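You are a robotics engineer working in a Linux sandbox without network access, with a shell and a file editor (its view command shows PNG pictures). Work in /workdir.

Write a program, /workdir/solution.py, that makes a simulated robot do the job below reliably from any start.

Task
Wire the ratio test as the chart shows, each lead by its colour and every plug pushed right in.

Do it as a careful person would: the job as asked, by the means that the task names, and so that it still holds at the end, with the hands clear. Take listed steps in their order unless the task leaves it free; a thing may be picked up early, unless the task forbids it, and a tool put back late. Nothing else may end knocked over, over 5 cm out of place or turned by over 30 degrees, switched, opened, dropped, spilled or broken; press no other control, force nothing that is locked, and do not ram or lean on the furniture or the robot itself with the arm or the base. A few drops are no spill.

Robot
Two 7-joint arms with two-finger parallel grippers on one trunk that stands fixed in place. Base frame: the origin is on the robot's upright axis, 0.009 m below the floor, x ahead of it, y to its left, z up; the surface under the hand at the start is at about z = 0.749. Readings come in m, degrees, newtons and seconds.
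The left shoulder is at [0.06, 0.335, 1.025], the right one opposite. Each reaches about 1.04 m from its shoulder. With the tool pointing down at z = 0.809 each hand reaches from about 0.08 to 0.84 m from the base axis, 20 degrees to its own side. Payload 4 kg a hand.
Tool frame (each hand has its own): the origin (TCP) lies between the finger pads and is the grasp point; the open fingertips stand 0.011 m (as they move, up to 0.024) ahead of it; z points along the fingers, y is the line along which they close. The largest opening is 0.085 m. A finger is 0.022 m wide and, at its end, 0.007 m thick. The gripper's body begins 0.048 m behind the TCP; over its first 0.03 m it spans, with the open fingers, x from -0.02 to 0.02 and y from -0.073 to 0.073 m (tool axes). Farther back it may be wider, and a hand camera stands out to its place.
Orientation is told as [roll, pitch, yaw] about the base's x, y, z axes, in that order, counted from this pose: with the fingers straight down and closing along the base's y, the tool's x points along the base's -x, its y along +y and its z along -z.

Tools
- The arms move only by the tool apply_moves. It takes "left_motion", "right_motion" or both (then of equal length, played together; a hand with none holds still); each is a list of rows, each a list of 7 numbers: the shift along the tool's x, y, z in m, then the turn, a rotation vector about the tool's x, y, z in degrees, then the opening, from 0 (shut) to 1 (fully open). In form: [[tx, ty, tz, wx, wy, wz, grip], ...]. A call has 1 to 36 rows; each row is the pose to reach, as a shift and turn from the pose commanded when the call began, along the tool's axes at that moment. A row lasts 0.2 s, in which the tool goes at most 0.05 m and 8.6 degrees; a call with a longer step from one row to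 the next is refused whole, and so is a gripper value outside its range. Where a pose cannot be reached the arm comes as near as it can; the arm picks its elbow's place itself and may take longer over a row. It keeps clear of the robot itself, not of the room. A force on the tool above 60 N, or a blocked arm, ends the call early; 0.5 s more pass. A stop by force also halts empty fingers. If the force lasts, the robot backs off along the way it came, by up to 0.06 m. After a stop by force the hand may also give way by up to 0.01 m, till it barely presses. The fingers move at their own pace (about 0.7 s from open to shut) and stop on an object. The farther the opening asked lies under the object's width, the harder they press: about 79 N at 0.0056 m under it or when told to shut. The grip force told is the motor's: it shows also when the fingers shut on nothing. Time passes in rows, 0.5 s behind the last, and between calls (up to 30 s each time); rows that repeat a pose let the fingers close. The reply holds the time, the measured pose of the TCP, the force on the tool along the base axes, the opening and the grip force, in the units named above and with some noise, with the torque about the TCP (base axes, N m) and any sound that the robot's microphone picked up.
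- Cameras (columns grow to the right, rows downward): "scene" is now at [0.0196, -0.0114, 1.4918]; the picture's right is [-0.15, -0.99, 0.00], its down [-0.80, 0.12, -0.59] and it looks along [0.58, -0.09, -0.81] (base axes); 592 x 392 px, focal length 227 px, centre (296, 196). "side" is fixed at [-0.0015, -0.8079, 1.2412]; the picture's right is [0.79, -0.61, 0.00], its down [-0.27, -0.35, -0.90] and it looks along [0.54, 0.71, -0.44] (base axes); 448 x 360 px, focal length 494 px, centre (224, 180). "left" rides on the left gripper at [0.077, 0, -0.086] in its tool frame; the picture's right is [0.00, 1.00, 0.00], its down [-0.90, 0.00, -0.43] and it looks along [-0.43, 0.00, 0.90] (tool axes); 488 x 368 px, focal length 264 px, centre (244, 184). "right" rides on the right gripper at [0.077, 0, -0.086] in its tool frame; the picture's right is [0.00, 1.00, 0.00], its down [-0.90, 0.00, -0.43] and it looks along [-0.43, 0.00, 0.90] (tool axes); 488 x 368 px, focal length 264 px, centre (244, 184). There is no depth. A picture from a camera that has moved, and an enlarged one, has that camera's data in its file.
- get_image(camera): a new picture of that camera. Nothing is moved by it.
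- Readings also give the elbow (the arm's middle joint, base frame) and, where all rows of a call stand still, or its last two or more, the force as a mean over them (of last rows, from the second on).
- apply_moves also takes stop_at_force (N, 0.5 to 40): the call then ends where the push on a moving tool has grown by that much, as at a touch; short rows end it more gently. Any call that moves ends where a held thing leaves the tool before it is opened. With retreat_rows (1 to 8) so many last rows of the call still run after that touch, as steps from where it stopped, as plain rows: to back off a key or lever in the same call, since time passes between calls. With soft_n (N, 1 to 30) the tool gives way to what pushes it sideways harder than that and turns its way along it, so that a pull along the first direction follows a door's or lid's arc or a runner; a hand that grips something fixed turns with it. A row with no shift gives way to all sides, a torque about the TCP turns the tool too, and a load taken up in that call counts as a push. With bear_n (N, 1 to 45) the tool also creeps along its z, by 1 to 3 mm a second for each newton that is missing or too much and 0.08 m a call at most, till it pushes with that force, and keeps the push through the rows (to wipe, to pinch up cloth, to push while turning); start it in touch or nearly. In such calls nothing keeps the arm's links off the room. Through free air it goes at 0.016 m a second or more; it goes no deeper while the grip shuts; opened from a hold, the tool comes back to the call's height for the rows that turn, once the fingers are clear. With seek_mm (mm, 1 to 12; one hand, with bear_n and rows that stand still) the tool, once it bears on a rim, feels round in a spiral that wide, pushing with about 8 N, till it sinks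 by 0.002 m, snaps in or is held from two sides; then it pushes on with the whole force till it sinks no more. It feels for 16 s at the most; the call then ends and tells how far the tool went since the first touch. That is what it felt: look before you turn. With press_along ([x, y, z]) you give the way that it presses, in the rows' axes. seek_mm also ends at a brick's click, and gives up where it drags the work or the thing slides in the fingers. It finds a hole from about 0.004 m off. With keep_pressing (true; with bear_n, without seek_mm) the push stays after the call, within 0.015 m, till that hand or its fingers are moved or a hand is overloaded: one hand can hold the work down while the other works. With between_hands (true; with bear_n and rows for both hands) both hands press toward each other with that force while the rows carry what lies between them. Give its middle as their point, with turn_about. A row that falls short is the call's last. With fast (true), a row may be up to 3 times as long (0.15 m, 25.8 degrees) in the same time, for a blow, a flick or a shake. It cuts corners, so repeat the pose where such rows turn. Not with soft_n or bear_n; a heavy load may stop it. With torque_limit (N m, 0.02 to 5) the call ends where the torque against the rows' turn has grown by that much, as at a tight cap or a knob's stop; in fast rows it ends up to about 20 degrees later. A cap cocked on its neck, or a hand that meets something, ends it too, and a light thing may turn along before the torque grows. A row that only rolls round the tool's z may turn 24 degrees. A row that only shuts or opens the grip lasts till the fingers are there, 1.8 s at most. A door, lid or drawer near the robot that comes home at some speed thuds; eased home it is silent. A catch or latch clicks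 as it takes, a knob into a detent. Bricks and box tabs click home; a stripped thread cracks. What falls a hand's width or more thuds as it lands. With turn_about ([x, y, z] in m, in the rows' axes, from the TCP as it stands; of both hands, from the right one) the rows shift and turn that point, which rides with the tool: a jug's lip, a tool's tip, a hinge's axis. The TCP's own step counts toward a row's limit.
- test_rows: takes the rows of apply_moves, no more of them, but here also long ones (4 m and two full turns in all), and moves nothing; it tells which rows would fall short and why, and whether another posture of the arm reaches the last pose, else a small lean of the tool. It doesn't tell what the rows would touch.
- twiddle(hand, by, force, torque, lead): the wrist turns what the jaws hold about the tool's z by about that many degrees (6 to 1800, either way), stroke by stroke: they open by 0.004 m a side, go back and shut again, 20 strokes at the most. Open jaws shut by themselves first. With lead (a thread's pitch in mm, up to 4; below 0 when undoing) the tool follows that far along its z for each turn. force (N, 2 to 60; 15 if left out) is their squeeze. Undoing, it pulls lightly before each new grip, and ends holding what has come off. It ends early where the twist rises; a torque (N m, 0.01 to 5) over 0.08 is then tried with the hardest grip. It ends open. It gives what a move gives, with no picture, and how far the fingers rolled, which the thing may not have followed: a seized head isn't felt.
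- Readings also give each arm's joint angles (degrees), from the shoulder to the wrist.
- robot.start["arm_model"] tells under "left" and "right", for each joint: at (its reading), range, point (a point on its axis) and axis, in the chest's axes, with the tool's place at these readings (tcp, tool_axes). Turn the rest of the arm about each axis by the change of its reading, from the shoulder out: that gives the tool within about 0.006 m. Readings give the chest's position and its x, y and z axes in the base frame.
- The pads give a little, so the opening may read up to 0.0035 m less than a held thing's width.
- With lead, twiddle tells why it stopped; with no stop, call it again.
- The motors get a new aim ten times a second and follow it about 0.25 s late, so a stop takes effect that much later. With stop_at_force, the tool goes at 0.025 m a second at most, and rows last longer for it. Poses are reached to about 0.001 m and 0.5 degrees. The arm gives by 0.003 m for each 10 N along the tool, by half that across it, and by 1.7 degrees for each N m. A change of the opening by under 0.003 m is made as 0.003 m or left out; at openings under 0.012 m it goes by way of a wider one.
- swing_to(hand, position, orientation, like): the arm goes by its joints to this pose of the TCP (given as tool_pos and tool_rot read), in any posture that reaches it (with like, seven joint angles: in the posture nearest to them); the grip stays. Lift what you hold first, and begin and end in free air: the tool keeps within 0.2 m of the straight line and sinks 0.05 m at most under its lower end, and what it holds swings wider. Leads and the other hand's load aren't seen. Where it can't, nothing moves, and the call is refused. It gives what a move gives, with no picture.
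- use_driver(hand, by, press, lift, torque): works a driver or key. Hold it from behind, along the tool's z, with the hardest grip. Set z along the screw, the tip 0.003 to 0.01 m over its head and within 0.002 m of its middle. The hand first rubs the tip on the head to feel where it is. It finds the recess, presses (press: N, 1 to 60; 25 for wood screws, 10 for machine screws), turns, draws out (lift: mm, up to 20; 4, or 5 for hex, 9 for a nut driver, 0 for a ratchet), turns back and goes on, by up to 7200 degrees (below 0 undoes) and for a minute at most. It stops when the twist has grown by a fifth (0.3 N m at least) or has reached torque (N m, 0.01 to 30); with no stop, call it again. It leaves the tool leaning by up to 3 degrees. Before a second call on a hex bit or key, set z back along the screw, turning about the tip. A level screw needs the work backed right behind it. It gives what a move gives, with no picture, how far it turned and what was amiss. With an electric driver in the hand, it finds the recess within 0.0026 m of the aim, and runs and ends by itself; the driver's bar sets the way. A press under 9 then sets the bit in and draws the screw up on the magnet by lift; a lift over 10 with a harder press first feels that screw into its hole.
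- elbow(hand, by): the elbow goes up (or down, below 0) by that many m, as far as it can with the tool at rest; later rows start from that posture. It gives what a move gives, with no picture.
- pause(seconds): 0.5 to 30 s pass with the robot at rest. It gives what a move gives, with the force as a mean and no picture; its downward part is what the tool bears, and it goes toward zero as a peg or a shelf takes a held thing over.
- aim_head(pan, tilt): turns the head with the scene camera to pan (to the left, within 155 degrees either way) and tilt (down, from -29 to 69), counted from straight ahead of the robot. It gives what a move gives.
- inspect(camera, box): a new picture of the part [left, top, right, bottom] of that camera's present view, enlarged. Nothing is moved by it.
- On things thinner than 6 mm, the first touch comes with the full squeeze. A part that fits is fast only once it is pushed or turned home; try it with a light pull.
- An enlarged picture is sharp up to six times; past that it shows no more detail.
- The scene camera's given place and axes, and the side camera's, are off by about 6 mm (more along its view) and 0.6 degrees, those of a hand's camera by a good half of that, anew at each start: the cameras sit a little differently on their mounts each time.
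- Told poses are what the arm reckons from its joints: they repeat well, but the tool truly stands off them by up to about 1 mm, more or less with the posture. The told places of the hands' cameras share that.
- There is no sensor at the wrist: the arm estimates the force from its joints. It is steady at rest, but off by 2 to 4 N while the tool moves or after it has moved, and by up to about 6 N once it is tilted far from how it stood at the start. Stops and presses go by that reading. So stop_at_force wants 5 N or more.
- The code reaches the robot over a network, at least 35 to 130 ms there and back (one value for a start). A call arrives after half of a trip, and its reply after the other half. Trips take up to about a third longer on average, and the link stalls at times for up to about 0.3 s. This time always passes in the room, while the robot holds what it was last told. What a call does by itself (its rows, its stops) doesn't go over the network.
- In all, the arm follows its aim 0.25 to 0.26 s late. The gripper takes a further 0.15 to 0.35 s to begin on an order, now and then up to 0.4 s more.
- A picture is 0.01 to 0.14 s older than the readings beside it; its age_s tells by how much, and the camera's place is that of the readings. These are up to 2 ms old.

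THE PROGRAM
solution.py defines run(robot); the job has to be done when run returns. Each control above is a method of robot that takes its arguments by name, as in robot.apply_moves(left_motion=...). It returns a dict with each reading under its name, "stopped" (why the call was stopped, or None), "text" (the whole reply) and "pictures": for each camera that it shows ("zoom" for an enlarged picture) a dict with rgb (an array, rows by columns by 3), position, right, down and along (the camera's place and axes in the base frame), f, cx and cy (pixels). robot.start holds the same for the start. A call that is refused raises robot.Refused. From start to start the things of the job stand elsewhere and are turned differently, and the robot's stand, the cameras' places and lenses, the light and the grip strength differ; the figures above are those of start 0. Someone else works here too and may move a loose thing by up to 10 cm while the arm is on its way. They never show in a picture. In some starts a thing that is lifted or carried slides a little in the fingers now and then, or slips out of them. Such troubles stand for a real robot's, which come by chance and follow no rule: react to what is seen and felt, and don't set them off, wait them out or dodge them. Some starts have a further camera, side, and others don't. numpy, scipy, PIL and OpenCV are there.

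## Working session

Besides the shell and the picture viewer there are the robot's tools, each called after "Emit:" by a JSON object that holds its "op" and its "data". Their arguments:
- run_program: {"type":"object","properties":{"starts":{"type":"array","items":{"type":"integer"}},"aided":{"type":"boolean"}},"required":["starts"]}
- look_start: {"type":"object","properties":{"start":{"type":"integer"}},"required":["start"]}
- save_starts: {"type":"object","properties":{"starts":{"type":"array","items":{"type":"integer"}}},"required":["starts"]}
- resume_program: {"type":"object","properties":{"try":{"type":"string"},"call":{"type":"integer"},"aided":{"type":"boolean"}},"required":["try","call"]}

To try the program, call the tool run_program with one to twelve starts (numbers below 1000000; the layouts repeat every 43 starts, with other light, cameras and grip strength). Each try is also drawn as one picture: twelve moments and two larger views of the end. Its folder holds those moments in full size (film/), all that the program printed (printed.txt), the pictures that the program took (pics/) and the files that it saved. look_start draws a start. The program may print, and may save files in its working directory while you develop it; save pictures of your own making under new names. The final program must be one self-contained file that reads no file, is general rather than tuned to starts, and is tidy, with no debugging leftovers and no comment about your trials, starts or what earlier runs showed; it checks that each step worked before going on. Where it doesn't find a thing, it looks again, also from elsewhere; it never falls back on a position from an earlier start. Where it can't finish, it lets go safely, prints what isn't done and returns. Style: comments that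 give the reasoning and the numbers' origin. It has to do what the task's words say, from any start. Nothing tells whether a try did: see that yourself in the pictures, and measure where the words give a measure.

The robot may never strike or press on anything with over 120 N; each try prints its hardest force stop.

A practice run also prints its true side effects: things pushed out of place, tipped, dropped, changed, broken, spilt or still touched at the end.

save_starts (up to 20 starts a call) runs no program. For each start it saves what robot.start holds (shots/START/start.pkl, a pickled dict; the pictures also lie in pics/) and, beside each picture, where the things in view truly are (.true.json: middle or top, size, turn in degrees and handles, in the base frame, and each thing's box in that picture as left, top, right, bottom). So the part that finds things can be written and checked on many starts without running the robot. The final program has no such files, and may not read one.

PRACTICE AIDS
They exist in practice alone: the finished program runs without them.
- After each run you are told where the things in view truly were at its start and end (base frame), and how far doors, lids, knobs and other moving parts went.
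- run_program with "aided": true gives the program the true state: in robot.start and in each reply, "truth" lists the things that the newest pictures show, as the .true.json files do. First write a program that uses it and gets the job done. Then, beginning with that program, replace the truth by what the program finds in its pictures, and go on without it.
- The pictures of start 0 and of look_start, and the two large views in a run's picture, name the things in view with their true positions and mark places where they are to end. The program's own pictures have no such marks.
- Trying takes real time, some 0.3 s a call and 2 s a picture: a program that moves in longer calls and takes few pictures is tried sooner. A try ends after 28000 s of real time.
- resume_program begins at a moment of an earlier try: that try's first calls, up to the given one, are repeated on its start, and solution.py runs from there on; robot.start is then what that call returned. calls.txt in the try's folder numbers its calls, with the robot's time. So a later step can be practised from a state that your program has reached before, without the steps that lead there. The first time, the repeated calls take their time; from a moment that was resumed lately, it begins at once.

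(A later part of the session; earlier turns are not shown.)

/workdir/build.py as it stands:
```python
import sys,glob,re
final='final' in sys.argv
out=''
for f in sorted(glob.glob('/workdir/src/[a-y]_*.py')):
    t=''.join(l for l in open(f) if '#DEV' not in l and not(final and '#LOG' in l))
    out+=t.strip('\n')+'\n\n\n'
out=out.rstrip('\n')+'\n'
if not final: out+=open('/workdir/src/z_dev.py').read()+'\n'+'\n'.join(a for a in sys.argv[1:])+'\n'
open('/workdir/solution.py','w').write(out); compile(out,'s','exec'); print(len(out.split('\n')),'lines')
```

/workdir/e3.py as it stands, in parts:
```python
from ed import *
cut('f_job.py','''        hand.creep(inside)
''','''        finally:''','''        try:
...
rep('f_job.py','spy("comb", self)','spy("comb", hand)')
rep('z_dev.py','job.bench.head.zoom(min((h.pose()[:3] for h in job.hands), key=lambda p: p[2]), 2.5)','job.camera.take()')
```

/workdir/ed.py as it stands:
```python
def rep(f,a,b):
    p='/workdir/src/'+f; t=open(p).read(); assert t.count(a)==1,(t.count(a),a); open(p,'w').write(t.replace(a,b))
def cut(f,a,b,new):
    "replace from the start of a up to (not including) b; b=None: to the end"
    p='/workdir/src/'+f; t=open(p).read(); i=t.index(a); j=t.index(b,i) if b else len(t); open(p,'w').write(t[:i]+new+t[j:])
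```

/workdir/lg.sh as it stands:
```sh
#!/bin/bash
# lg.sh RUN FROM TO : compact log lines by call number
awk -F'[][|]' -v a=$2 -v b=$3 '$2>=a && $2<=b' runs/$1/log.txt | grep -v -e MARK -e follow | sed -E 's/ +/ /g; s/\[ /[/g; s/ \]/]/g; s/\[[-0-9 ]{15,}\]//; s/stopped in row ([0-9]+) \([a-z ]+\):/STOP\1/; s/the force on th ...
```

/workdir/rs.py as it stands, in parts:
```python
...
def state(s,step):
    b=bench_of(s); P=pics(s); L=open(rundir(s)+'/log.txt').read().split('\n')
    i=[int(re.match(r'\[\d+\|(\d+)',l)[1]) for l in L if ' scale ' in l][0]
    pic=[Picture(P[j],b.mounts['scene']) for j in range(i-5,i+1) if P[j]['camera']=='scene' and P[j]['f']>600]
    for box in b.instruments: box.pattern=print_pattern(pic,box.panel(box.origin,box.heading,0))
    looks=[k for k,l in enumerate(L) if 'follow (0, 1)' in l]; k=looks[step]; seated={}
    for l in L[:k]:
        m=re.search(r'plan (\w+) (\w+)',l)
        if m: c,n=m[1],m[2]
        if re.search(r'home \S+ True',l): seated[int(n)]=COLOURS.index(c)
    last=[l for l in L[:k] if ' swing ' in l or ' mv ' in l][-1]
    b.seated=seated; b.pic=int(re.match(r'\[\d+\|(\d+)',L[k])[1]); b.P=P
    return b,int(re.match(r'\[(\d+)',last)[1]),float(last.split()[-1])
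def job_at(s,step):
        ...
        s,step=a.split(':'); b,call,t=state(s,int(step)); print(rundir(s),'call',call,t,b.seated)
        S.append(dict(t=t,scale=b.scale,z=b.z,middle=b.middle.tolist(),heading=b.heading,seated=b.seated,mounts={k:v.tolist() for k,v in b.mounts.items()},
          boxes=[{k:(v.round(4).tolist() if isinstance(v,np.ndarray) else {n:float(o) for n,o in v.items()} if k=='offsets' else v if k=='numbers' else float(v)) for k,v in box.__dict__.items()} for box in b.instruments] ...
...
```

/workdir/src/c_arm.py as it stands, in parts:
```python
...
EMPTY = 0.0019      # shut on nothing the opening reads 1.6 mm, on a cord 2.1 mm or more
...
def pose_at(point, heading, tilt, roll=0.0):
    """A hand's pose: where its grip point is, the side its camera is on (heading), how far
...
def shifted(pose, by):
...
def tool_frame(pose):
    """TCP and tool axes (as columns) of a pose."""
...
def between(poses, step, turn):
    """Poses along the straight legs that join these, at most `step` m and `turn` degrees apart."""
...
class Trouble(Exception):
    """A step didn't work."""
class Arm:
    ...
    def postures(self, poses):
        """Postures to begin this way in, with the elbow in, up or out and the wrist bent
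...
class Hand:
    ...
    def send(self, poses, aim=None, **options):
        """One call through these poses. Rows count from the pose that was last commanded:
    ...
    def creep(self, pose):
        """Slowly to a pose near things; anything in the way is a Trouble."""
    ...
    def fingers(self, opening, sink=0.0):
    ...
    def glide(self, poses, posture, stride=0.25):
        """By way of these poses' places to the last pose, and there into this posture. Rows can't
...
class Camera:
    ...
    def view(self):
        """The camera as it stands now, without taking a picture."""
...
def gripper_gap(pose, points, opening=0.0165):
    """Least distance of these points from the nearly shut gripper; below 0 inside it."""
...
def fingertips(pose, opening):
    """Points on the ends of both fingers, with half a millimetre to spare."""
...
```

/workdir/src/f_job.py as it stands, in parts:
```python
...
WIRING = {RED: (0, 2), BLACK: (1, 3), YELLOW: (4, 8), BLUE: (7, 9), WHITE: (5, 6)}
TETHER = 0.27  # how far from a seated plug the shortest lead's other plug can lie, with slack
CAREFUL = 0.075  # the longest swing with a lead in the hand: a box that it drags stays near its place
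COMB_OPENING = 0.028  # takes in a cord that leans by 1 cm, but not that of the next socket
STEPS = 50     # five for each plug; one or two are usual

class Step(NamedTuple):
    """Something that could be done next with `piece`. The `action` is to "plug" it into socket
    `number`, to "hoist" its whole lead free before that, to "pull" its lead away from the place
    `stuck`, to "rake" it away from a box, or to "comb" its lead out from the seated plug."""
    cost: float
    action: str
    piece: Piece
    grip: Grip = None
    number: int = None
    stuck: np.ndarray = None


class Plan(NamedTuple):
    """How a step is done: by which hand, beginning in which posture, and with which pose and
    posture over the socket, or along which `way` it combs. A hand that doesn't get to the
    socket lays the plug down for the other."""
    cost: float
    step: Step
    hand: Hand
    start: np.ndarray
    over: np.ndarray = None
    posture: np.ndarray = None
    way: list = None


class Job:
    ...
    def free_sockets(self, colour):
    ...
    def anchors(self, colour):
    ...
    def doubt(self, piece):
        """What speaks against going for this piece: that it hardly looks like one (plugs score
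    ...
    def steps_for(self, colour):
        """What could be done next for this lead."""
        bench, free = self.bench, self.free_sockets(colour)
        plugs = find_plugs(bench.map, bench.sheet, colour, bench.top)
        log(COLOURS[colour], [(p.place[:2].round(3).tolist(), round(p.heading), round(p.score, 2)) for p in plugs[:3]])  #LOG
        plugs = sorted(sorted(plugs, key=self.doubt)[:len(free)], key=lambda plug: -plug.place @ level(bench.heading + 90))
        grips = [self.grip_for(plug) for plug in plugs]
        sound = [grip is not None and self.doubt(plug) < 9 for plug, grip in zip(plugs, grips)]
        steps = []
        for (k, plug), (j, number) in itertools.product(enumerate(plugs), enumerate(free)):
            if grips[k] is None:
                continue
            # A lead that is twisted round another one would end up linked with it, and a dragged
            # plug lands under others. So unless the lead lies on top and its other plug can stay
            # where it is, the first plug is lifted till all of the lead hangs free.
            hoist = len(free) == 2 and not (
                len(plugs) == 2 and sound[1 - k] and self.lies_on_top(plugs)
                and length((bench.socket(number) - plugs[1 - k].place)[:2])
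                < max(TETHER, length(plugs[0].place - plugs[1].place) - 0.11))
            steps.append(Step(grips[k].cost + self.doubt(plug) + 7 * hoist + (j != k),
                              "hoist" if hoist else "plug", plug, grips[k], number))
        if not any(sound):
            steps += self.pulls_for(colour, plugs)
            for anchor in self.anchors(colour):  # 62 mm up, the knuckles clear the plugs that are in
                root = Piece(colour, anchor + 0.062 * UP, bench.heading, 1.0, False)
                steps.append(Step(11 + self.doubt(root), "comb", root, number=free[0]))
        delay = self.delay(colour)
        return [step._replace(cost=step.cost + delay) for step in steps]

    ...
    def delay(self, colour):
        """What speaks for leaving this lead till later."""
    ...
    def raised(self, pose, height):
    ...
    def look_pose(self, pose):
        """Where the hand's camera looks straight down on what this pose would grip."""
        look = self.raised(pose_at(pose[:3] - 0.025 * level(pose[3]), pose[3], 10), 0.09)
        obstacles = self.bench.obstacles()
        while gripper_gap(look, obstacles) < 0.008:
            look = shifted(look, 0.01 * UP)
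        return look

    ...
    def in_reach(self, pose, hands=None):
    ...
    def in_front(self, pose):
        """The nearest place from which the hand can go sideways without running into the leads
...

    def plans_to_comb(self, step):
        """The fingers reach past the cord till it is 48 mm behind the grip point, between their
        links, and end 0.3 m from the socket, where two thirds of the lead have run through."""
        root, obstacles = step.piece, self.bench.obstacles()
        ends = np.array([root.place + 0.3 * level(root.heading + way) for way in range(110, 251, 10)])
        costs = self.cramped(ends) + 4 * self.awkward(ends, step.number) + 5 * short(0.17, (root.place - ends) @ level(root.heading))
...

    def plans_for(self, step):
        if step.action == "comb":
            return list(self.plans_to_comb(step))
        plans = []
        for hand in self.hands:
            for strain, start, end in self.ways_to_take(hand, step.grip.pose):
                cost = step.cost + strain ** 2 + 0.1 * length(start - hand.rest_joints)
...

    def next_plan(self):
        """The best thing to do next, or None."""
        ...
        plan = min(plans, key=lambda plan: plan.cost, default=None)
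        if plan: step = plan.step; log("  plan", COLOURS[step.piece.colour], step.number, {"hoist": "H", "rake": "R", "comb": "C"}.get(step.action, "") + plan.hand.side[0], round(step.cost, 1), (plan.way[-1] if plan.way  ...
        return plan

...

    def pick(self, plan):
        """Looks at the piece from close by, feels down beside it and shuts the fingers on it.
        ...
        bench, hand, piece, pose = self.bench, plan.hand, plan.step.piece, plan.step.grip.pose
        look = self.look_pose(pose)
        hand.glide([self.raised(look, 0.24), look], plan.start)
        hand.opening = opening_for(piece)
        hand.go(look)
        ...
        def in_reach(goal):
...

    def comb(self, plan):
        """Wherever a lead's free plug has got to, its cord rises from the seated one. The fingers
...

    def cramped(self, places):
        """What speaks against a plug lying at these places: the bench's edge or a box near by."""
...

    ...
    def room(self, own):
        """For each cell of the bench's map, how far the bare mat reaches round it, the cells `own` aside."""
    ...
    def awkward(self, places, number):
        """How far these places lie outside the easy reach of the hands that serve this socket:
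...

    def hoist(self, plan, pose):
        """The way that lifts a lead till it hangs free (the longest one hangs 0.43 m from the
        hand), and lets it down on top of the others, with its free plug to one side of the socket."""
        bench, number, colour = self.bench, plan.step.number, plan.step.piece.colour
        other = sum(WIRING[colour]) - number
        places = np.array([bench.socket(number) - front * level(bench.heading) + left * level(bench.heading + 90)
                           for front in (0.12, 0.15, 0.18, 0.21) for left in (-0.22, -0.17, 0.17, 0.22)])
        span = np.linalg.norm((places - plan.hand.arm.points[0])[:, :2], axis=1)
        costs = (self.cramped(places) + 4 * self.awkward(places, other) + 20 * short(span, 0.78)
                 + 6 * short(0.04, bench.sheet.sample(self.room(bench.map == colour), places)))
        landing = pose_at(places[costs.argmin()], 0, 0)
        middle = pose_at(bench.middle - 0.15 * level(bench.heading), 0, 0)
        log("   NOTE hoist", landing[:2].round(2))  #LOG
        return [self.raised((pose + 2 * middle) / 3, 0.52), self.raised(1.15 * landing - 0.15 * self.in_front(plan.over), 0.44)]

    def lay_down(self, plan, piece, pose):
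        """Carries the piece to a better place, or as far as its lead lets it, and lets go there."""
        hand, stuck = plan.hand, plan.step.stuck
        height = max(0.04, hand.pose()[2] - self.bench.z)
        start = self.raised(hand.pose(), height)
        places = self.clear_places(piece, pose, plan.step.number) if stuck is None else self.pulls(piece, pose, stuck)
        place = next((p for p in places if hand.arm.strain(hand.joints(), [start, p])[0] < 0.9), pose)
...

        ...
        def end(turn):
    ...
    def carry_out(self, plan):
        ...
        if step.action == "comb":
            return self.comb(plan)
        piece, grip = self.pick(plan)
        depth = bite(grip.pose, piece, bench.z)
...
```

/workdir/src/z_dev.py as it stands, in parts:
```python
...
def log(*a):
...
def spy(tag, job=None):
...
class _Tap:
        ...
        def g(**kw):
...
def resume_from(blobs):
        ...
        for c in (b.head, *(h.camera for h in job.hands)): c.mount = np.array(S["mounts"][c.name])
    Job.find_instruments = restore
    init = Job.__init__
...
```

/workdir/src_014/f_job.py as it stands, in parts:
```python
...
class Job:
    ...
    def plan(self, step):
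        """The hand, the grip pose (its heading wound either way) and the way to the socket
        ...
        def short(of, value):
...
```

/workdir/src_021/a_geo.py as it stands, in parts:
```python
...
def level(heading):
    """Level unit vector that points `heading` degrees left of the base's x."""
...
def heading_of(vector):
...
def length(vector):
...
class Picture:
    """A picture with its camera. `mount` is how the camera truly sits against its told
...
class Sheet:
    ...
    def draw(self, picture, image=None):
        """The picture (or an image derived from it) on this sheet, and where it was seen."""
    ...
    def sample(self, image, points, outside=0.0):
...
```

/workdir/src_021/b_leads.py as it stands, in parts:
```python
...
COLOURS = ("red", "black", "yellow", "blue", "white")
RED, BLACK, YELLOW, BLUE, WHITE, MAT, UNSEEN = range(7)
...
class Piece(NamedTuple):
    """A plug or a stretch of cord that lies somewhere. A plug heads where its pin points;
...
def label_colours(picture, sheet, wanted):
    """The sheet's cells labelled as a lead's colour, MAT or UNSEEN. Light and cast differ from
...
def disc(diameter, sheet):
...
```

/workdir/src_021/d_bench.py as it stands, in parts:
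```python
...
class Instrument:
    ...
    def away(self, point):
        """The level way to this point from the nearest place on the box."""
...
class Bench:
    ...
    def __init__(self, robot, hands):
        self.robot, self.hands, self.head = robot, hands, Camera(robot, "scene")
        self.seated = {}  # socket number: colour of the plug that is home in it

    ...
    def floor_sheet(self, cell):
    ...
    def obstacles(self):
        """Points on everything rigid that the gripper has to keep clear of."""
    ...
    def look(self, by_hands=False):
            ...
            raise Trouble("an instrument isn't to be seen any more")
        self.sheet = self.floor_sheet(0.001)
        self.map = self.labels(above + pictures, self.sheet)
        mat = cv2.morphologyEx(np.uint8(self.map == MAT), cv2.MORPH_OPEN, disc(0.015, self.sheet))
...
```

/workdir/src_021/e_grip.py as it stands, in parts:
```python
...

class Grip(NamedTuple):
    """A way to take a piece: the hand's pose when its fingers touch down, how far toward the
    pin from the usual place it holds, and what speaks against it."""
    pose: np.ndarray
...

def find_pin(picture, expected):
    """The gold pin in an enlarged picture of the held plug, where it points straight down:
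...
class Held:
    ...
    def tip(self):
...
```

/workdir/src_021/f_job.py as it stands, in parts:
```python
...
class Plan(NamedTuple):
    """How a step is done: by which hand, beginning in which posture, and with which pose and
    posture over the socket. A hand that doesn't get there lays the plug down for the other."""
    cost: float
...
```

```bash
cd /workdir && cat > e4.py <<'EOF'
from ed import *
cut('f_job.py','    def plans_to_comb(','        plans = []\n        for hand in self.hands:','    def plans_for(self, step):\n')
cut('f_job.py','    def comb(self, plan):','    def cramped(','''    def fetch(self, plan):
        """Takes a lead's end that hangs down a box and lays it on the mat."""
        hand, pose = plan.hand, plan.step.grip.pose
        before = self.approach(plan)
        hand.fingers(FETCH_OPENING)
        hand.send(list(between([before, pose], 0.004, 8)), stop_at_force=7)
        spy("comb", hand)  #LOG
        if hand.fingers(0.0) < EMPTY:
            raise Trouble("the fingers shut on nothing")
        hand.creep(0.75 * pose + 0.25 * before)
        self.lay_down(plan, plan.step.piece, pose)

''')
rep('f_job.py','''COMB_OPENING = 0.028  # takes in a cord that leans by 1 cm, but not that of the next socket
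''','')
rep('f_job.py','''to "rake" it away from a box, or to "comb" its lead out from the seated plug."""''','''to "rake" it away from a box, or to "fetch" it down from one."""''')
rep('f_job.py','''    posture over the socket, or along which `way` it combs. A hand that doesn't get to the
    socket lays the plug down for the other."""''','''    posture over the socket. A hand that doesn't get there lays the plug down for the other."""''')
rep('f_job.py','    way: list = None\n','')
cut('f_job.py','            for anchor in self.anchors(colour):  # 62','        delay = self.delay(colour)','''            for end in bench.hanging_ends(colour):
                grip = fetch_for(end, bench, self.in_reach)
                if grip is not None:
                    steps.append(Step(10 + self.doubt(end) + grip.cost, "fetch", end, grip, stuck=end.place))
''')
rep('f_job.py','''"comb": "C"}''','''"fetch": "F"}''')
rep('f_job.py','(plan.way[-1] if plan.way else step.grip.pose)','step.grip.pose')
rep('f_job.py','(plan.way[1] if plan.way else step.grip.pose)','step.grip.pose')
rep('f_job.py','''"comb":
            return self.comb(plan)''','''"fetch":
            return self.fetch(plan)''')
rep('f_job.py','''        """Where the hand's camera looks straight down on what this pose would grip."""
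''','''        """Where the hand's camera looks straight down on what this pose would grip;
        for fingers that point at a box's wall, 8 cm short of it."""
        if pose[4] > 0:
            return shifted(pose, -0.08 * tool_frame(pose)[1][:, 2])
''')
rep('f_job.py','''    def pick(self, plan):''','''    def approach(self, plan):
        """Brings the hand down to where it looks at the piece, from above the leads' arches."""
        look = self.look_pose(plan.step.grip.pose)
        plan.hand.glide([self.raised(look, 0.24), look], plan.start)
        return look

    def pick(self, plan):''')
rep('f_job.py','''        look = self.look_pose(pose)
        hand.glide([self.raised(look, 0.24), look], plan.start)
        hand.opening''','''        look = self.approach(plan)
        hand.opening''')
rep('f_job.py','''        look = self.look_pose(pose)
        hand.glide([self.raised(look, 0.24), look], plan.start)
''','''        self.approach(plan)
''')
cut('f_job.py','    def hoist(self, plan, pose):','    def lay_down(','''    def hoist(self, plan, pose):
        """The way that lifts a lead till it hangs free (the leads hang 0.33 to 0.43 m from the
        hand), and lets it down on top of the others: steeply till its free plug has landed to one
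        side of the socket, then aslant, so that the cord is laid out. The cord's arch will draw
        that plug a few centimetres toward the socket."""
        bench, number, colour = self.bench, plan.step.number, plan.step.piece.colour
        socket, ahead = bench.socket(number), level(bench.heading)
        places = np.array([socket + reach * level(bench.heading + 180 + side * turn)
                           for reach in (0.23, TETHER) for side in (1, -1) for turn in (30, 40, 50, 60)])
        span = np.linalg.norm((places - plan.hand.arm.points[0])[:, :2], axis=1)
        costs = (self.cramped(places) + self.cramped(0.8 * places + 0.2 * socket) + 20 * short(span, 0.78)
                 + 4 * self.awkward(places, sum(WIRING[colour]) - number)
                 + 6 * short(0.04, bench.sheet.sample(self.room(bench.map == colour), places)))
        landing, front = pose_at(places[costs.argmin()], 0, 0), self.in_front(plan.over)
        middle = pose_at(bench.middle - 0.17 * ahead, 0, 0)
        log("   NOTE hoist", landing[:2].round(2))  #LOG
        return [self.raised((pose + 2 * middle) / 3, 0.52),
                *(self.raised(landing + part * (front - landing), height)
                  for part, height in ((-0.15, 0.44), (0.1, 0.31), (0.85, 0.11)))]

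''')
rep('e_grip.py','''def find_pin(''','''def fetch_for(end, bench, in_reach):
    """The pose that takes a hanging end, or None. How far it is from the head isn't known, so
    the fingers go along the line of sight till they are 3 mm from a box or the mat."""
    sight = end.place - bench.head.view().position
    tilt = np.degrees(np.arctan2(length(sight[:2]), -sight[2]))
    for short_by in np.arange(0, 0.12, 0.002):
        pose = pose_at(end.place - short_by * sight / length(sight), heading_of(sight), tilt)
        tips = fingertips(pose, FETCH_OPENING)
        if tips[:, 2].min() > bench.z + 0.003 and gripper_gap(pose, bench.obstacles(), FETCH_OPENING) > 0.002 and all(
                length(box.away(tip)) > 0.003 for box in bench.instruments for tip in tips[::4] if tip[2] < box.origin[2] + 0.003):
            return Grip(pose, 0.0, 30 * short_by) if in_reach(pose) else None
    return None


def find_pin(''')
rep('e_grip.py','''

class Grip(''','''FETCH_OPENING = 0.03  # for a plug that hangs up to 45 degrees askew between the pads


class Grip(''')
rep('d_bench.py','''        self.seated = {}  #''','''        self.first_pictures = None  # of the boxes before any lead hung over them
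        self.seated = {}  #''')
rep('d_bench.py','''        self.sheet = self.floor_sheet(0.001)
''','''        self.sheet, self.pictures, self.first_pictures = self.floor_sheet(0.001), pictures, self.first_pictures or pictures
''')
s=open('src/d_bench.py').read().rstrip('\n')+'''

    def hanging_ends(self, colour):
        """The lower ends of what hangs in this colour before the boxes, where the lines of sight
        meet the map. The boxes have the leads' colours, so on them only what has changed counts."""
        sheet, points, ahead = self.sheet, self.sheet.points(), level(self.heading)
        then, now, coloured = np.zeros((*sheet.shape, 3)), np.zeros((*sheet.shape, 3)), np.zeros(sheet.shape, bool)
        for logs, pictures in ((then, self.first_pictures), (now, self.pictures)):
            for picture in pictures:
                drawn, seen = sheet.draw(picture, cv2.GaussianBlur(picture.rgb, (0, 0), 0.8))
                logs[seen] = np.log(drawn[seen] + 15)
        for picture in self.pictures:
            coloured |= label_colours(picture, sheet, True) == colour
        near = disc(0.003, sheet)
        changed = np.maximum(now - cv2.dilate(then, near), cv2.erode(then, near) - now).max(axis=-1) > 0.25
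        mask = np.where(self.map == UNSEEN, coloured & changed, self.map == colour)
        mask = cv2.morphologyEx(np.uint8(mask), cv2.MORPH_OPEN, near)
        parts, ends = ndimage.label(cv2.dilate(mask, disc(0.009, sheet)))[0] * mask, []
        for part in np.flatnonzero(np.bincount(parts.ravel()) > 100)[1:]:  # 2 cm of cord
            cells = points[parts == part]
            cells = cells[np.linalg.norm(cells - cells[(cells @ ahead).argmin()], axis=1) < 0.03]
            place, heading = cells.mean(axis=0), heading_of(np.linalg.eigh(np.cov(cells[:, :2].T))[1][:, 1])
            box = min(self.instruments, key=lambda box: length(box.away(place)))
            # A box's upper edge shows 2 cm behind its sockets' place on the map.
            if length(box.away(place)) < 0.035 and (place - box.origin) @ ahead < 0.03 and abs(level(heading) @ level(heading_of(place))) > 0.65:
                ends.append(Piece(colour, place, heading, 1.0, False, True))
        return ends
'''
open('src/d_bench.py','w').write(s)
EOF
python3 e4.py; cat > t15.py <<'EOF'
from rs import *
import time
def first(job,s):
    j0=job_at(s,0); job.bench.first_pictures=j0.bench.pictures
if __name__=='__main__':
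  for s,st in (('020_start12',9),('020_start12',4),('020_start12',5),('020_start13',8),('020_start17',9),('020_start15',8),('020_start19',8)):
    job=job_at(s,st); first(job,s); t=time.time()
    print(s,st,[(COLOURS[c],bool(job.free_sockets(c)),e.place[:2].round(3).tolist()) for c in WIRING for e in job.bench.hanging_ends(c)],round(time.time()-t,1))
    if '12' in s:
        pl=job.next_plan(); print('  ',round(pl.cost,1),COLOURS[pl.step.piece.colour],pl.step.action,pl.hand.side,pl.step.grip.pose.round(3),job.bench.z)
EOF
python3 t15.py
```

```text
Traceback (most recent call last):
  File "/workdir/t15.py", line 7, in <module>
    job=job_at(s,st); first(job,s); t=time.time()
  File "/workdir/rs.py", line 24, in job_at
    b.head.cover=lambda *a:[Picture(b.P[j],b.mounts['scene']) for j in I]; b.look()
                                                                           ~~~~~~^^
  File "/workdir/src/d_bench.py", line 256, in look
    self.sheet, self.pictures, self.first_pictures = self.floor_sheet(0.001), pictures, self.first_pictures or pictures
                                                                                        ^^^^^^^^^^^^^^^^^^^
AttributeError: 'Bench' object has no attribute 'first_pictures'
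```

```bash
cd /workdir && python3 - <<'EOF'
s=open('rs.py').read()
s=s.replace("    b.seated=seated;","    b.first_pictures=pic; b.seated=seated;")
s=s.replace("S.append(dict(t=t,","S.append(dict(first=[{k:(cv2.imencode('.jpg',v,[1,93])[1].tobytes() if k=='rgb' else np.array(v).tolist()) for k,v in p.data.items() if k in ('rgb','position','right','down','along','f','cx','cy')} for p in b.first_pictures],t=t,")
open('rs.py','w').write(s)
from ed import *
rep('z_dev.py','''    Job.find_instruments = restore''','''        b.first_pictures = [Picture({k: cv2.imdecode(np.frombuffer(v, np.uint8), 1) if k == "rgb" else np.array(v) if isinstance(v, list) else v for k, v in d.items()}, b.head.mount) for d in S["first"]]
    Job.find_instruments = restore''')
EOF
sed -i 's/ first(job,s);//' t15.py; python3 t15.py
```

```text
020_start12 9 [('blue', True, [0.605, 0.005])] 5.3Traceback (most recent call last):
  File "/workdir/t15.py", line 10, in <module>
    pl=job.next_plan(); print('  ',round(pl.cost,1),COLOURS[pl.step.piece.colour],pl.step.action,pl.hand.side,pl.step.grip.pose.round(3),job.bench.z)
                                         ^^^^^^^
AttributeError: 'NoneType' object has no attribute 'cost'
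```

```bash
cd /workdir && cat > t16.py <<'EOF'
from rs import *
job=job_at('020_start12',9); b=job.bench
e=b.hanging_ends(BLUE)[0]; g=fetch_for(e,b,lambda p:True); print(g, b.head.view().position, b.z)
for h in job.hands:
    p=g.pose
    for way in ([job.look_pose(p)],[p],[job.look_pose(p),p,job.raised(p,0.05)]): print(h.side,[(round(s,2)) for s,_,_ in h.arm.postures(way)])
EOF
python3 t16.py
```

```text
Grip(pose=array([ 0.59113001,  0.00475218,  0.76938543,  1.61882239, 38.36000911,  0.        ]), slide=0.0, cost=np.float64(0.6599999999999999)) [ 0.0196 -0.0114  1.4918] 0.7459346372536534
left []
left [np.float64(0.21), np.float64(0.22), np.float64(0.3), np.float64(0.31)]
left []
right []
right [np.float64(0.12), np.float64(0.13), np.float64(0.17), np.float64(0.17)]
right []
```

```bash
cd /workdir && cat > e5.py <<'EOF'
from ed import *
cut('e_grip.py','def fetch_for(','def find_pin(','''def fetch_for(end, bench, in_reach):
    """The grip that takes a hanging end, or None. How far it is from the head isn't known, so
    the fingers go along the line of sight till they are 3 mm from a box or the mat."""
    sight, obstacles = end.place - bench.head.view().position, bench.obstacles()
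    places = end.place - np.arange(0, 0.12, 0.002)[:, None] * sight / length(sight)

    def clear(pose):
        tips = fingertips(pose, FETCH_OPENING)[::4]
        return (tips[:, 2].min() > bench.z + 0.003 and gripper_gap(pose, obstacles, FETCH_OPENING) > 0.002
                and all(max(length(box.away(tip)), tip[2] - box.origin[2]) > 0.003 for box in bench.instruments for tip in tips))
    for turn, tilt in itertools.product((0, 20, -20, 35, -35), (40, 25)):
        pose = next(filter(clear, (pose_at(place, heading_of(sight) + turn, tilt) for place in places)), None)
        if pose is not None and in_reach(pose):
            return Grip(pose, 0.0, 30 * length(pose[:3] - end.place) + abs(turn) / 30)
    return None


''')
EOF
python3 e5.py; python3 t15.py
```

```text
020_start12 9 [('blue', True, [0.605, 0.005])] 5.2
   -8.0 blue fetch right [ 0.59   0.005  0.771  1.619 25.     0.   ] 0.7459346372536534
020_start12 4 [] 5.1
   8.2 blue hoist left [  0.468   0.194   0.752 302.667 -15.      0.   ] 0.7459346372536534
020_start12 5 [('blue', True, [0.604, 0.005])] 5.2
   -8.1 blue fetch right [ 0.591  0.004  0.769  1.595 25.     0.   ] 0.7459346372536534
020_start13 8 [] 5.3
020_start17 9 [('black', False, [0.603, 0.29]), ('blue', False, [0.578, 0.284])] 5.2
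020_start15 8 [] 5.2
020_start19 8 [] 5.2
```

```bash
cd /workdir && python3 rs.py 020_start12:9; sed -i 's/^STEPS = 50/STEPS = 4/' solution.py; ls -la solution.py
```

```text
1808 lines
/workdir/runs/020_start12 call 554 753.2 {6: 4, 5: 4, 4: 2, 8: 2, 7: 3, 3: 1, 1: 1, 2: 0, 0: 0}
-rw-r--r-- 1 agent agent 582445 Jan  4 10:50 solution.py
```

Emit:
{"op": "resume_program", "data": {"try": "020_start12", "call": 554}}

```text
start 12: the program ran to its end; ended at 903 s after 109 calls; force stops 0; side effects: none; picture: runs/024_start12/film.png
truly, at the start (base frame, m): red lead middle [0.482, -0.09, 0.748]; red plug middle [0.451, 0.131, 0.751], turned 8.0 degrees; red plug middle [0.546, -0.288, 0.751], turned -137.0 degrees; black lead middle [0.397, 0.046, 0.749]; black plug middle [0.34, 0.216, 0.751], turned 167.0 degrees; black plug middle [0.464, -0.127, 0.751], turned -15.0 degrees; yellow lead middle [0.513, 0.069, 0.75]; yellow plug middle [0.49, 0.299, 0.751], turned 16.0 degrees; yellow plug middle [0.51, -0.155, 0.752], turned -120.0 degrees; blue lead middle [0.518, 0.076, 0.749]; blue plug middle [0.425, 0.28, 0.751], turned 23.0 degrees; blue plug middle [0.604, -0.13, 0.752], turned -3.0 degrees; white lead middle [0.539, -0.015, 0.751]; white plug middle [0.459, 0.17, 0.751], turned 27.0 degrees; white plug middle [0.593, -0.206, 0.751], turned -154.0 degrees; standard transformer middle [0.675, 0.278, 0.794], turned -62.0 degrees
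truly, at the end (base frame, m): red lead middle [0.627, 0.171, 0.856]; red plug middle [0.611, 0.13, 0.823], turned -156.0 degrees; black lead middle [0.683, 0.173, 0.853]; black plug middle [0.621, 0.092, 0.823], turned -149.0 degrees; yellow lead middle [0.664, -0.082, 0.852]; yellow plug middle [0.635, 0.036, 0.823], turned -21.0 degrees; yellow plug middle [0.716, -0.238, 0.832], turned -105.0 degrees; blue lead middle [0.687, -0.166, 0.866]; blue plug middle [0.683, -0.149, 0.823], turned -176.0 degrees; blue plug middle [0.719, -0.277, 0.832], turned -18.0 degrees; white lead middle [0.712, -0.045, 0.905]; white plug middle [0.645, -0.003, 0.823], turned -37.0 degrees; white plug middle [0.671, -0.111, 0.823], turned -175.0 degrees; rating plate middle [0.494, 0.73, 0.763], turned -78.0 degrees; parts block middle [0.484, 0.779, 0.754], turned -78.0 degrees; terminal cover middle [0.425, 0.915, 0.765], turned -72.0 degrees
steps 3
```

```bash
cd /workdir && ./lg.sh 024_start12 8 45 120 | grep -v "swing" | head -16; python3 sm.py 024_start12:0:5 | cut -c1-200; python3 fd.py 024_start12; python3 build.py
```

```text
[8|7] blue []
[8|7] plan blue None Fr -11.3 [0.59 0.] [0. 25. 0.] False
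[13|7] mv r 4 [0.556 0.004 0.843 0.2 24.9 0.] err [-0.1 0.2 0.4 0. 0. 0.] F [-2. -0.6 0.5] 0.03  766.8
[14|7] mv r 21 [0.59 0.005 0.771 0.38 25. 0.] err [0.8 0.6 0.2 0.3 -0.1 0.] F [-2.6 -2.2 0.3] 0.03  771.5
[16|8] mv r 4 [0.59 0.005 0.771 0.7 24.9 0.] err [-0.4 -0.1 0.5 0. 0. 0.] F [-0.7 -0.4 1.5] 0.0119  773.5
[17|8] mv r 4 [0.581 0.005 0.789 0.38 25. 0.] err [-0.7 -0.1 -0.3 -0.1 0. 0.1] F [-1.6 -0.4 -0.2] 0.0119  774.9
[17|8] NOTE lay [-0.09 -0.03 0.]
[18|8] mv r 1 [0.58 0.004 0.789 0.242 25. 0.091] err [0.2 -0.2 -0.1 -0. -0. -0.1] F [-0.9 -0.5 -1.] 0.0119  775.7
[19|8] mv r 11 [0.5 -0.025 0.776 0.38 25. 0.] err [0.4 0.3 -0.2 -0.1 0. 0.1] F [-3.1 -1. 1.3] 0.0119  780.2
[20|8] mv r 8 [0.5 -0.025 0.746 0.242 25. 0.091] err [-0.3 -0. 25.7 -0. -0.1 -0.1] F [-1.4 0.1 1.2] 0.0119  STOP3 
[21|8] mv r 4 [0.5 -0.025 0.772 0.2 24.9 0.] err [0.1 0. -0.1 0. 0. 0.] F [-1.3 -0.2 1.1] 0.0238  783.1
[22|8] mv r 4 [0.5 -0.025 0.832 0.2 24.9 0.] err [-0.5 -0.5 0. 0. 0. 0.1] F [-1.9 0. -1.7] 0.0238  784.5
[33|12] blue [([0.513, -0.021], -172, 0.72)]
[33|12] plan blue 9 r -15.8 [0.51 -0.02] [8. 0. 0.] 4
[38|12] mv r 1 [0.485 -0.025 0.836 7.5 10. 0.] err [-0.1 0.1 0.1 0.2 -0.2 -0.1] F [-0.5 -0.1 0.5] 0.0168  806.4
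[39|13] near [-3. -0.] 6 0.76 (array([0., 0.]), 0.003, 4.2)
== 024_start12 3
0 8|7 blue None Fr -11.3 [0.59 0] [0 25 0.] False lay [-0.09 -0.03 0. ]
1 33|12 blue 9 r -15.8 [0.51 -0.02] [8 0 0.] 4 n[-3 -0] 6 0.76 t0.1/119 lay [-0.06 -0.01 0. ]
2 60|17 blue 9 r -18.0 [0.45 -0.03] [12 -15 0.] 4 n[-0 -0] 3 0.72 t0.0/112 h[3,1,6] @-1.5 h[2,0,6] sunk 9.9 home 15.9!
== 024_start12
blu 9 r t6.4 9.9 12.3:5 13.3:11 14.9:17 16.0:21! 16.5:25 lat [-5  0] [-0.3  0.5]
1808 lines
```

Emit:
{"op": "run_program", "data": {"starts": [14,18,16,9,20,21,22,23]}}

```text
start 14: the program ran to its end; ended at 2619 s after 1785 calls; force stops 0; side effects: none; picture: runs/025_start14/film.png
truly, at the start (base frame, m): red lead middle [0.449, 0.143, 0.739]; red plug middle [0.397, 0.362, 0.742], turned -167.0 degrees; red plug middle [0.501, -0.077, 0.742], turned 13.0 degrees; black lead middle [0.295, 0.083, 0.739]; black plug middle [0.245, 0.267, 0.742], turned -114.0 degrees; black plug middle [0.319, -0.094, 0.742], turned -98.0 degrees; yellow lead middle [0.396, 0.035, 0.739]; yellow plug middle [0.372, 0.279, 0.742], turned 6.0 degrees; yellow plug middle [0.42, -0.209, 0.742], turned 6.0 degrees; blue lead middle [0.323, 0.1, 0.741]; blue plug middle [0.33, 0.293, 0.743], turned -107.0 degrees; blue plug middle [0.36, -0.084, 0.742], turned -136.0 degrees; white lead middle [0.434, 0.085, 0.739]; white plug middle [0.412, 0.283, 0.742], turned 2.0 degrees; white plug middle [0.455, -0.109, 0.742], turned -25.0 degrees; standard transformer middle [0.526, 0.375, 0.784], turned -61.0 degrees
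truly, at the end (base frame, m): red lead middle [0.489, 0.357, 0.811]; red plug middle [0.512, 0.386, 0.822], turned 74.0 degrees; red plug middle [0.484, 0.241, 0.813], turned 59.0 degrees; black lead middle [0.422, 0.284, 0.78]; black plug middle [0.335, 0.167, 0.743], turned 140.0 degrees; black plug middle [0.49, 0.202, 0.813], turned -175.0 degrees; yellow lead middle [0.573, 0.024, 0.871]; yellow plug middle [0.498, 0.146, 0.813], turned 29.0 degrees; yellow plug middle [0.58, -0.106, 0.822], turned -164.0 degrees; blue lead middle [0.551, -0.019, 0.853]; blue plug middle [0.551, -0.006, 0.813], turned 9.0 degrees; blue plug middle [0.586, -0.144, 0.822], turned 152.0 degrees; white lead middle [0.508, 0.13, 0.837]; white plug middle [0.548, 0.033, 0.813], turned -23.0 degrees; white plug middle [0.504, 0.107, 0.813], turned -145.0 degrees; rating plate middle [0.412, 0.853, 0.755], turned -81.0 degrees
Stopped: too many steps went wrong. Not plugged in: black in STANDARD S2.

start 18: the program ran to its end; ended at 1066 s after 734 calls; force stops 0; side effects: none; picture: runs/025_start18/film.png
truly, at the start (base frame, m): red lead middle [0.403, -0.144, 0.737]; red plug middle [0.399, 0.082, 0.741], turned 1.0 degrees; red plug middle [0.408, -0.369, 0.741], turned 1.0 degrees; black lead middle [0.278, -0.044, 0.737]; black plug middle [0.258, 0.174, 0.741], turned 16.0 degrees; black plug middle [0.334, -0.221, 0.741], turned -114.0 degrees; yellow lead middle [0.415, -0.029, 0.739]; yellow plug middle [0.412, 0.215, 0.741], turned -174.0 degrees; yellow plug middle [0.438, -0.268, 0.741], turned 7.0 degrees; blue lead middle [0.326, -0.011, 0.737]; blue plug middle [0.368, 0.191, 0.741], turned -178.0 degrees; blue plug middle [0.372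, -0.208, 0.741], turned 26.0 degrees; white lead middle [0.45, -0.164, 0.737]; white plug middle [0.459, 0.016, 0.741], turned 179.0 degrees; white plug middle [0.488, -0.352, 0.741], turned 8.0 degrees; standard transformer middle [0.543, 0.19, 0.783], turned -73.0 degrees
truly, at the end (base frame, m): red lead middle [0.53, 0.093, 0.844]; red plug middle [0.514, 0.202, 0.821], turned 40.0 degrees; red plug middle [0.542, 0.071, 0.812], turned -164.0 degrees; black lead middle [0.516, 0.163, 0.845]; black plug middle [0.546, 0.032, 0.812], turned 37.0 degrees; black plug middle [0.525, 0.165, 0.821], turned -170.0 degrees; yellow lead middle [0.563, -0.141, 0.846]; yellow plug middle [0.551, -0.025, 0.812], turned 6.0 degrees; yellow plug middle [0.583, -0.316, 0.821], turned 57.0 degrees; blue lead middle [0.574, -0.23, 0.843]; blue plug middle [0.55, -0.216, 0.812], turned -30.0 degrees; blue plug middle [0.59, -0.355, 0.822], turned 143.0 degrees; white lead middle [0.548, -0.16, 0.838]; white plug middle [0.554, -0.064, 0.812], turned 92.0 degrees; white plug middle [0.544, -0.177, 0.812], turned 163.0 degrees; rating plate middle [0.506, 0.689, 0.753], turned -86.0 degrees
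steps 16

start 16: the program ran to its end; ended at 946 s after 673 calls; force stops 0; side effects: none; picture: runs/025_start16/film.png
truly, at the start (base frame, m): red lead middle [0.429, -0.113, 0.751]; red plug middle [0.435, 0.085, 0.754], turned -164.0 degrees; red plug middle [0.461, -0.31, 0.754], turned 35.0 degrees; black lead middle [0.368, 0.043, 0.75]; black plug middle [0.352, 0.233, 0.754], turned 31.0 degrees; black plug middle [0.373, -0.166, 0.754], turned -25.0 degrees; yellow lead middle [0.508, -0.006, 0.751]; yellow plug middle [0.529, 0.238, 0.754], turned -5.0 degrees; yellow plug middle [0.487, -0.251, 0.754], turned 175.0 degrees; blue lead middle [0.39, 0.025, 0.75]; blue plug middle [0.424, 0.214, 0.754], turned 178.0 degrees; blue plug middle [0.454, -0.171, 0.754], turned 16.0 degrees; white lead middle [0.49, 0.014, 0.751]; white plug middle [0.489, 0.211, 0.754], turned -179.0 degrees; white plug middle [0.548, -0.167, 0.753], turned 15.0 degrees; transformer under test middle [0.634, -0.306, 0.796], turned -99.0 degrees
truly, at the end (base frame, m): red lead middle [0.709, 0.168, 0.865]; red plug middle [0.644, 0.258, 0.834], turned -119.0 degrees; red plug middle [0.638, 0.104, 0.825], turned -147.0 degrees; black lead middle [0.696, 0.13, 0.928]; black plug middle [0.668, 0.227, 0.835], turned 34.0 degrees; black plug middle [0.636, 0.065, 0.826], turned 111.0 degrees; yellow lead middle [0.646, -0.113, 0.875]; yellow plug middle [0.63, 0.007, 0.825], turned 18.0 degrees; yellow plug middle [0.613, -0.283, 0.834], turned -136.0 degrees; blue lead middle [0.629, -0.204, 0.856]; blue plug middle [0.618, -0.172, 0.825], turned -5.0 degrees; blue plug middle [0.607, -0.322, 0.834], turned 37.0 degrees; white lead middle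 [0.644, -0.047, 0.866]; white plug middle [0.627, -0.032, 0.825], turned -23.0 degrees; white plug middle [0.626, -0.134, 0.825], turned 10.0 degrees; rating plate middle [0.599, 0.718, 0.766], turned -89.0 degrees
steps 11

start 9: the program ran to its end; ended at 840 s after 607 calls; force stops 0; side effects: none; picture: runs/025_start9/film.png
truly, at the start (base frame, m): red lead middle [0.473, -0.058, 0.743]; red plug middle [0.482, 0.158, 0.746], turned -157.0 degrees; red plug middle [0.457, -0.281, 0.746], turned -4.0 degrees; black lead middle [0.392, -0.047, 0.744]; black plug middle [0.387, 0.167, 0.746], turned -3.0 degrees; black plug middle [0.423, -0.263, 0.746], turned 173.0 degrees; yellow lead middle [0.508, -0.074, 0.743]; yellow plug middle [0.512, 0.168, 0.746], turned -5.0 degrees; yellow plug middle [0.493, -0.309, 0.746], turned -6.0 degrees; blue lead middle [0.427, -0.009, 0.743]; blue plug middle [0.412, 0.213, 0.746], turned -163.0 degrees; blue plug middle [0.404, -0.234, 0.746], turned -3.0 degrees; white lead middle [0.557, -0.097, 0.743]; white plug middle [0.537, 0.102, 0.746], turned 12.0 degrees; white plug middle [0.514, -0.289, 0.746], turned -19.0 degrees; transformer under test middle [0.637, -0.311, 0.788], turned -88.0 degrees
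truly, at the end (base frame, m): red lead middle [0.643, 0.115, 0.843]; red plug middle [0.68, 0.228, 0.826], turned 58.0 degrees; red plug middle [0.622, 0.093, 0.817], turned -160.0 degrees; black lead middle [0.69, 0.11, 0.926]; black plug middle [0.68, 0.189, 0.826], turned -53.0 degrees; black plug middle [0.618, 0.054, 0.817], turned -178.0 degrees; yellow lead middle [0.621, -0.132, 0.85]; yellow plug middle [0.613, -0.003, 0.817], turned 1.0 degrees; yellow plug middle [0.612, -0.293, 0.826], turned -123.0 degrees; blue lead middle [0.67, -0.289, 0.919]; blue plug middle [0.636, -0.189, 0.817], turned -38.0 degrees; blue plug middle [0.614, -0.332, 0.827], turned 172.0 degrees; white lead middle [0.678, -0.094, 0.888]; white plug middle [0.61, -0.041, 0.817], turned -20.0 degrees; white plug middle [0.628, -0.151, 0.817], turned -74.0 degrees; resistor board middle [0.547, -0.819, 0.748], turned -94.0 degrees
steps 10

start 20: the program ran to its end; ended at 1132 s after 778 calls; force stops 0; side effects: none; picture: runs/025_start20/film.png
truly, at the start (base frame, m): red lead middle [0.378, 0.154, 0.749]; red plug middle [0.382, 0.376, 0.752], turned 179.0 degrees; red plug middle [0.359, -0.067, 0.752], turned -10.0 degrees; black lead middle [0.238, 0.023, 0.74]; black plug middle [0.275, 0.222, 0.752], turned -166.0 degrees; black plug middle [0.292, -0.133, 0.752], turned 82.0 degrees; yellow lead middle [0.395, 0.004, 0.749]; yellow plug middle [0.391, 0.246, 0.752], turned 11.0 degrees; yellow plug middle [0.398, -0.241, 0.752], turned -179.0 degrees; blue lead middle [0.329, 0.083, 0.748]; blue plug middle [0.304, 0.297, 0.752], turned 15.0 degrees; blue plug middle [0.333, -0.103, 0.752], turned -120.0 degrees; white lead middle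 [0.42, -0.014, 0.75]; white plug middle [0.442, 0.189, 0.752], turned -2.0 degrees; white plug middle [0.431, -0.184, 0.752], turned -90.0 degrees; transformer under test middle [0.535, -0.18, 0.795], turned -93.0 degrees
truly, at the end (base frame, m): red lead middle [0.518, 0.32, 0.818]; red plug middle [0.529, 0.349, 0.834], turned 39.0 degrees; red plug middle [0.536, 0.208, 0.824], turned -35.0 degrees; black lead middle [0.58, 0.252, 0.931]; black plug middle [0.546, 0.314, 0.834], turned 16.0 degrees; black plug middle [0.531, 0.169, 0.824], turned -140.0 degrees; yellow lead middle [0.508, -0.027, 0.823]; yellow plug middle [0.523, 0.111, 0.824], turned -63.0 degrees; yellow plug middle [0.512, -0.158, 0.834], turned 144.0 degrees; blue lead middle [0.514, -0.14, 0.828]; blue plug middle [0.549, -0.057, 0.824], turned -23.0 degrees; blue plug middle [0.509, -0.197, 0.834], turned 175.0 degrees; white lead middle [0.546, 0.023, 0.847]; white plug middle [0.518, 0.071, 0.824], turned 75.0 degrees; white plug middle [0.548, -0.017, 0.824], turned 168.0 degrees; resistor board middle [0.533, -0.706, 0.753], turned -87.0 degrees
steps 14

start 21: the program ran to its end; ended at 936 s after 654 calls; force stops 0; side effects: none; picture: runs/025_start21/film.png
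truly, at the start (base frame, m): red lead middle [0.441, -0.035, 0.736]; red plug middle [0.395, 0.151, 0.739], turned -57.0 degrees; red plug middle [0.458, -0.227, 0.738], turned -29.0 degrees; black lead middle [0.369, -0.055, 0.735]; black plug middle [0.356, 0.168, 0.738], turned 4.0 degrees; black plug middle [0.388, -0.272, 0.738], turned -153.0 degrees; yellow lead middle [0.48, 0.143, 0.736]; yellow plug middle [0.361, 0.328, 0.738], turned -107.0 degrees; yellow plug middle [0.559, -0.081, 0.737], turned 5.0 degrees; blue lead middle [0.38, 0.058, 0.734]; blue plug middle [0.353, 0.283, 0.738], turned 7.0 degrees; blue plug middle [0.409, -0.167, 0.738], turned 7.0 degrees; white lead middle [0.455, -0.032, 0.737]; white plug middle [0.515, 0.129, 0.738], turned 133.0 degrees; white plug middle [0.551, -0.189, 0.737], turned 48.0 degrees; standard transformer middle [0.566, 0.319, 0.781], turned -82.0 degrees
truly, at the end (base frame, m): red lead middle [0.575, 0.231, 0.837]; red plug middle [0.538, 0.335, 0.82], turned 139.0 degrees; red plug middle [0.567, 0.18, 0.81], turned -154.0 degrees; black lead middle [0.621, 0.231, 0.897]; black plug middle [0.545, 0.295, 0.82], turned -28.0 degrees; black plug middle [0.574, 0.14, 0.811], turned -163.0 degrees; yellow lead middle [0.605, -0.052, 0.836]; yellow plug middle [0.644, -0.203, 0.821], turned 40.0 degrees; yellow plug middle [0.585, 0.082, 0.811], turned -134.0 degrees; blue lead middle [0.719, -0.179, 0.894]; blue plug middle [0.652, -0.087, 0.811], turned -17.0 degrees; blue plug middle [0.659, -0.239, 0.82], turned -89.0 degrees; white lead middle [0.629, 0.032, 0.909]; white plug middle [0.592, 0.043, 0.811], turned 159.0 degrees; white plug middle [0.64, -0.049, 0.812], turned -143.0 degrees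; rating plate middle [0.525, 0.795, 0.751], turned -84.0 degrees
steps 11

start 22: the program ran to its end; ended at 1044 s after 701 calls; force stops 0; side effects: none; picture: runs/025_start22/film.png
truly, at the start (base frame, m): red lead middle [0.367, -0.048, 0.741]; red plug middle [0.401, 0.175, 0.745], turned -48.0 degrees; red plug middle [0.366, -0.271, 0.745], turned -13.0 degrees; black lead middle [0.36, 0.054, 0.741]; black plug middle [0.428, 0.257, 0.745], turned -15.0 degrees; black plug middle [0.301, -0.149, 0.745], turned -172.0 degrees; yellow lead middle [0.416, -0.109, 0.741]; yellow plug middle [0.444, 0.137, 0.745], turned -6.0 degrees; yellow plug middle [0.388, -0.354, 0.745], turned -6.0 degrees; blue lead middle [0.3, -0.033, 0.741]; blue plug middle [0.351, 0.169, 0.745], turned -164.0 degrees; blue plug middle [0.291, -0.227, 0.745], turned -134.0 degrees; white lead middle [0.415, -0.067, 0.742]; white plug middle [0.474, 0.091, 0.745], turned -170.0 degrees; white plug middle [0.452, -0.213, 0.745], turned 49.0 degrees; transformer under test middle [0.525, -0.319, 0.789], turned -93.0 degrees
truly, at the end (base frame, m): red lead middle [0.61, 0.126, 0.914]; red plug middle [0.565, 0.222, 0.828], turned -113.0 degrees; red plug middle [0.546, 0.064, 0.819], turned -158.0 degrees; black lead middle [0.571, 0.084, 0.837]; black plug middle [0.555, 0.182, 0.828], turned -95.0 degrees; black plug middle [0.547, 0.023, 0.819], turned -173.0 degrees; yellow lead middle [0.542, -0.182, 0.846]; yellow plug middle [0.55, -0.037, 0.819], turned -17.0 degrees; yellow plug middle [0.5, -0.297, 0.828], turned 162.0 degrees; blue lead middle [0.503, -0.271, 0.825]; blue plug middle [0.532, -0.217, 0.819], turned -42.0 degrees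; blue plug middle [0.499, -0.338, 0.828], turned -21.0 degrees; white lead middle [0.539, -0.173, 0.844]; white plug middle [0.552, -0.078, 0.819], turned -2.0 degrees; white plug middle [0.536, -0.176, 0.819], turned 172.0 degrees; resistor board middle [0.43, -0.841, 0.746], turned -97.0 degrees
steps 13

start 23: the program ran to its end; ended at 990 s after 723 calls; force stops 0; side effects: none; picture: runs/025_start23/film.png
truly, at the start (base frame, m): red lead middle [0.445, -0.042, 0.748]; red plug middle [0.508, 0.155, 0.752], turned 143.0 degrees; red plug middle [0.395, -0.244, 0.752], turned -52.0 degrees; black lead middle [0.378, 0.019, 0.748]; black plug middle [0.43, 0.229, 0.752], turned -41.0 degrees; black plug middle [0.371, -0.195, 0.752], turned -156.0 degrees; yellow lead middle [0.513, 0.051, 0.753]; yellow plug middle [0.491, 0.276, 0.751], turned 19.0 degrees; yellow plug middle [0.466, -0.18, 0.752], turned -179.0 degrees; blue lead middle [0.537, 0.104, 0.751]; blue plug middle [0.51, 0.32, 0.752], turned -154.0 degrees; blue plug middle [0.557, -0.109, 0.752], turned 4.0 degrees; white lead middle [0.538, 0.106, 0.749]; white plug middle [0.539, 0.305, 0.752], turned 4.0 degrees; white plug middle [0.511, -0.093, 0.752], turned 170.0 degrees; transformer under test middle [0.624, -0.261, 0.794], turned -105.0 degrees
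truly, at the end (base frame, m): red lead middle [0.649, 0.177, 0.857]; red plug middle [0.687, 0.274, 0.832], turned -121.0 degrees; red plug middle [0.617, 0.144, 0.823], turned -158.0 degrees; black lead middle [0.649, 0.146, 0.847]; black plug middle [0.684, 0.235, 0.832], turned 152.0 degrees; black plug middle [0.61, 0.106, 0.823], turned 174.0 degrees; yellow lead middle [0.646, -0.105, 0.912]; yellow plug middle [0.601, 0.049, 0.823], turned -78.0 degrees; yellow plug middle [0.606, -0.236, 0.832], turned -91.0 degrees; blue lead middle [0.63, -0.254, 0.855]; blue plug middle [0.615, -0.128, 0.823], turned -44.0 degrees; blue plug middle [0.596, -0.273, 0.832], turned 178.0 degrees; white lead middle [0.618, 0.007, 0.852]; white plug middle [0.595, 0.011, 0.823], turned 16.0 degrees; white plug middle [0.629, -0.092, 0.823], turned 5.0 degrees; resistor board middle [0.486, -0.763, 0.753], turned -98.0 degrees
steps 15
```

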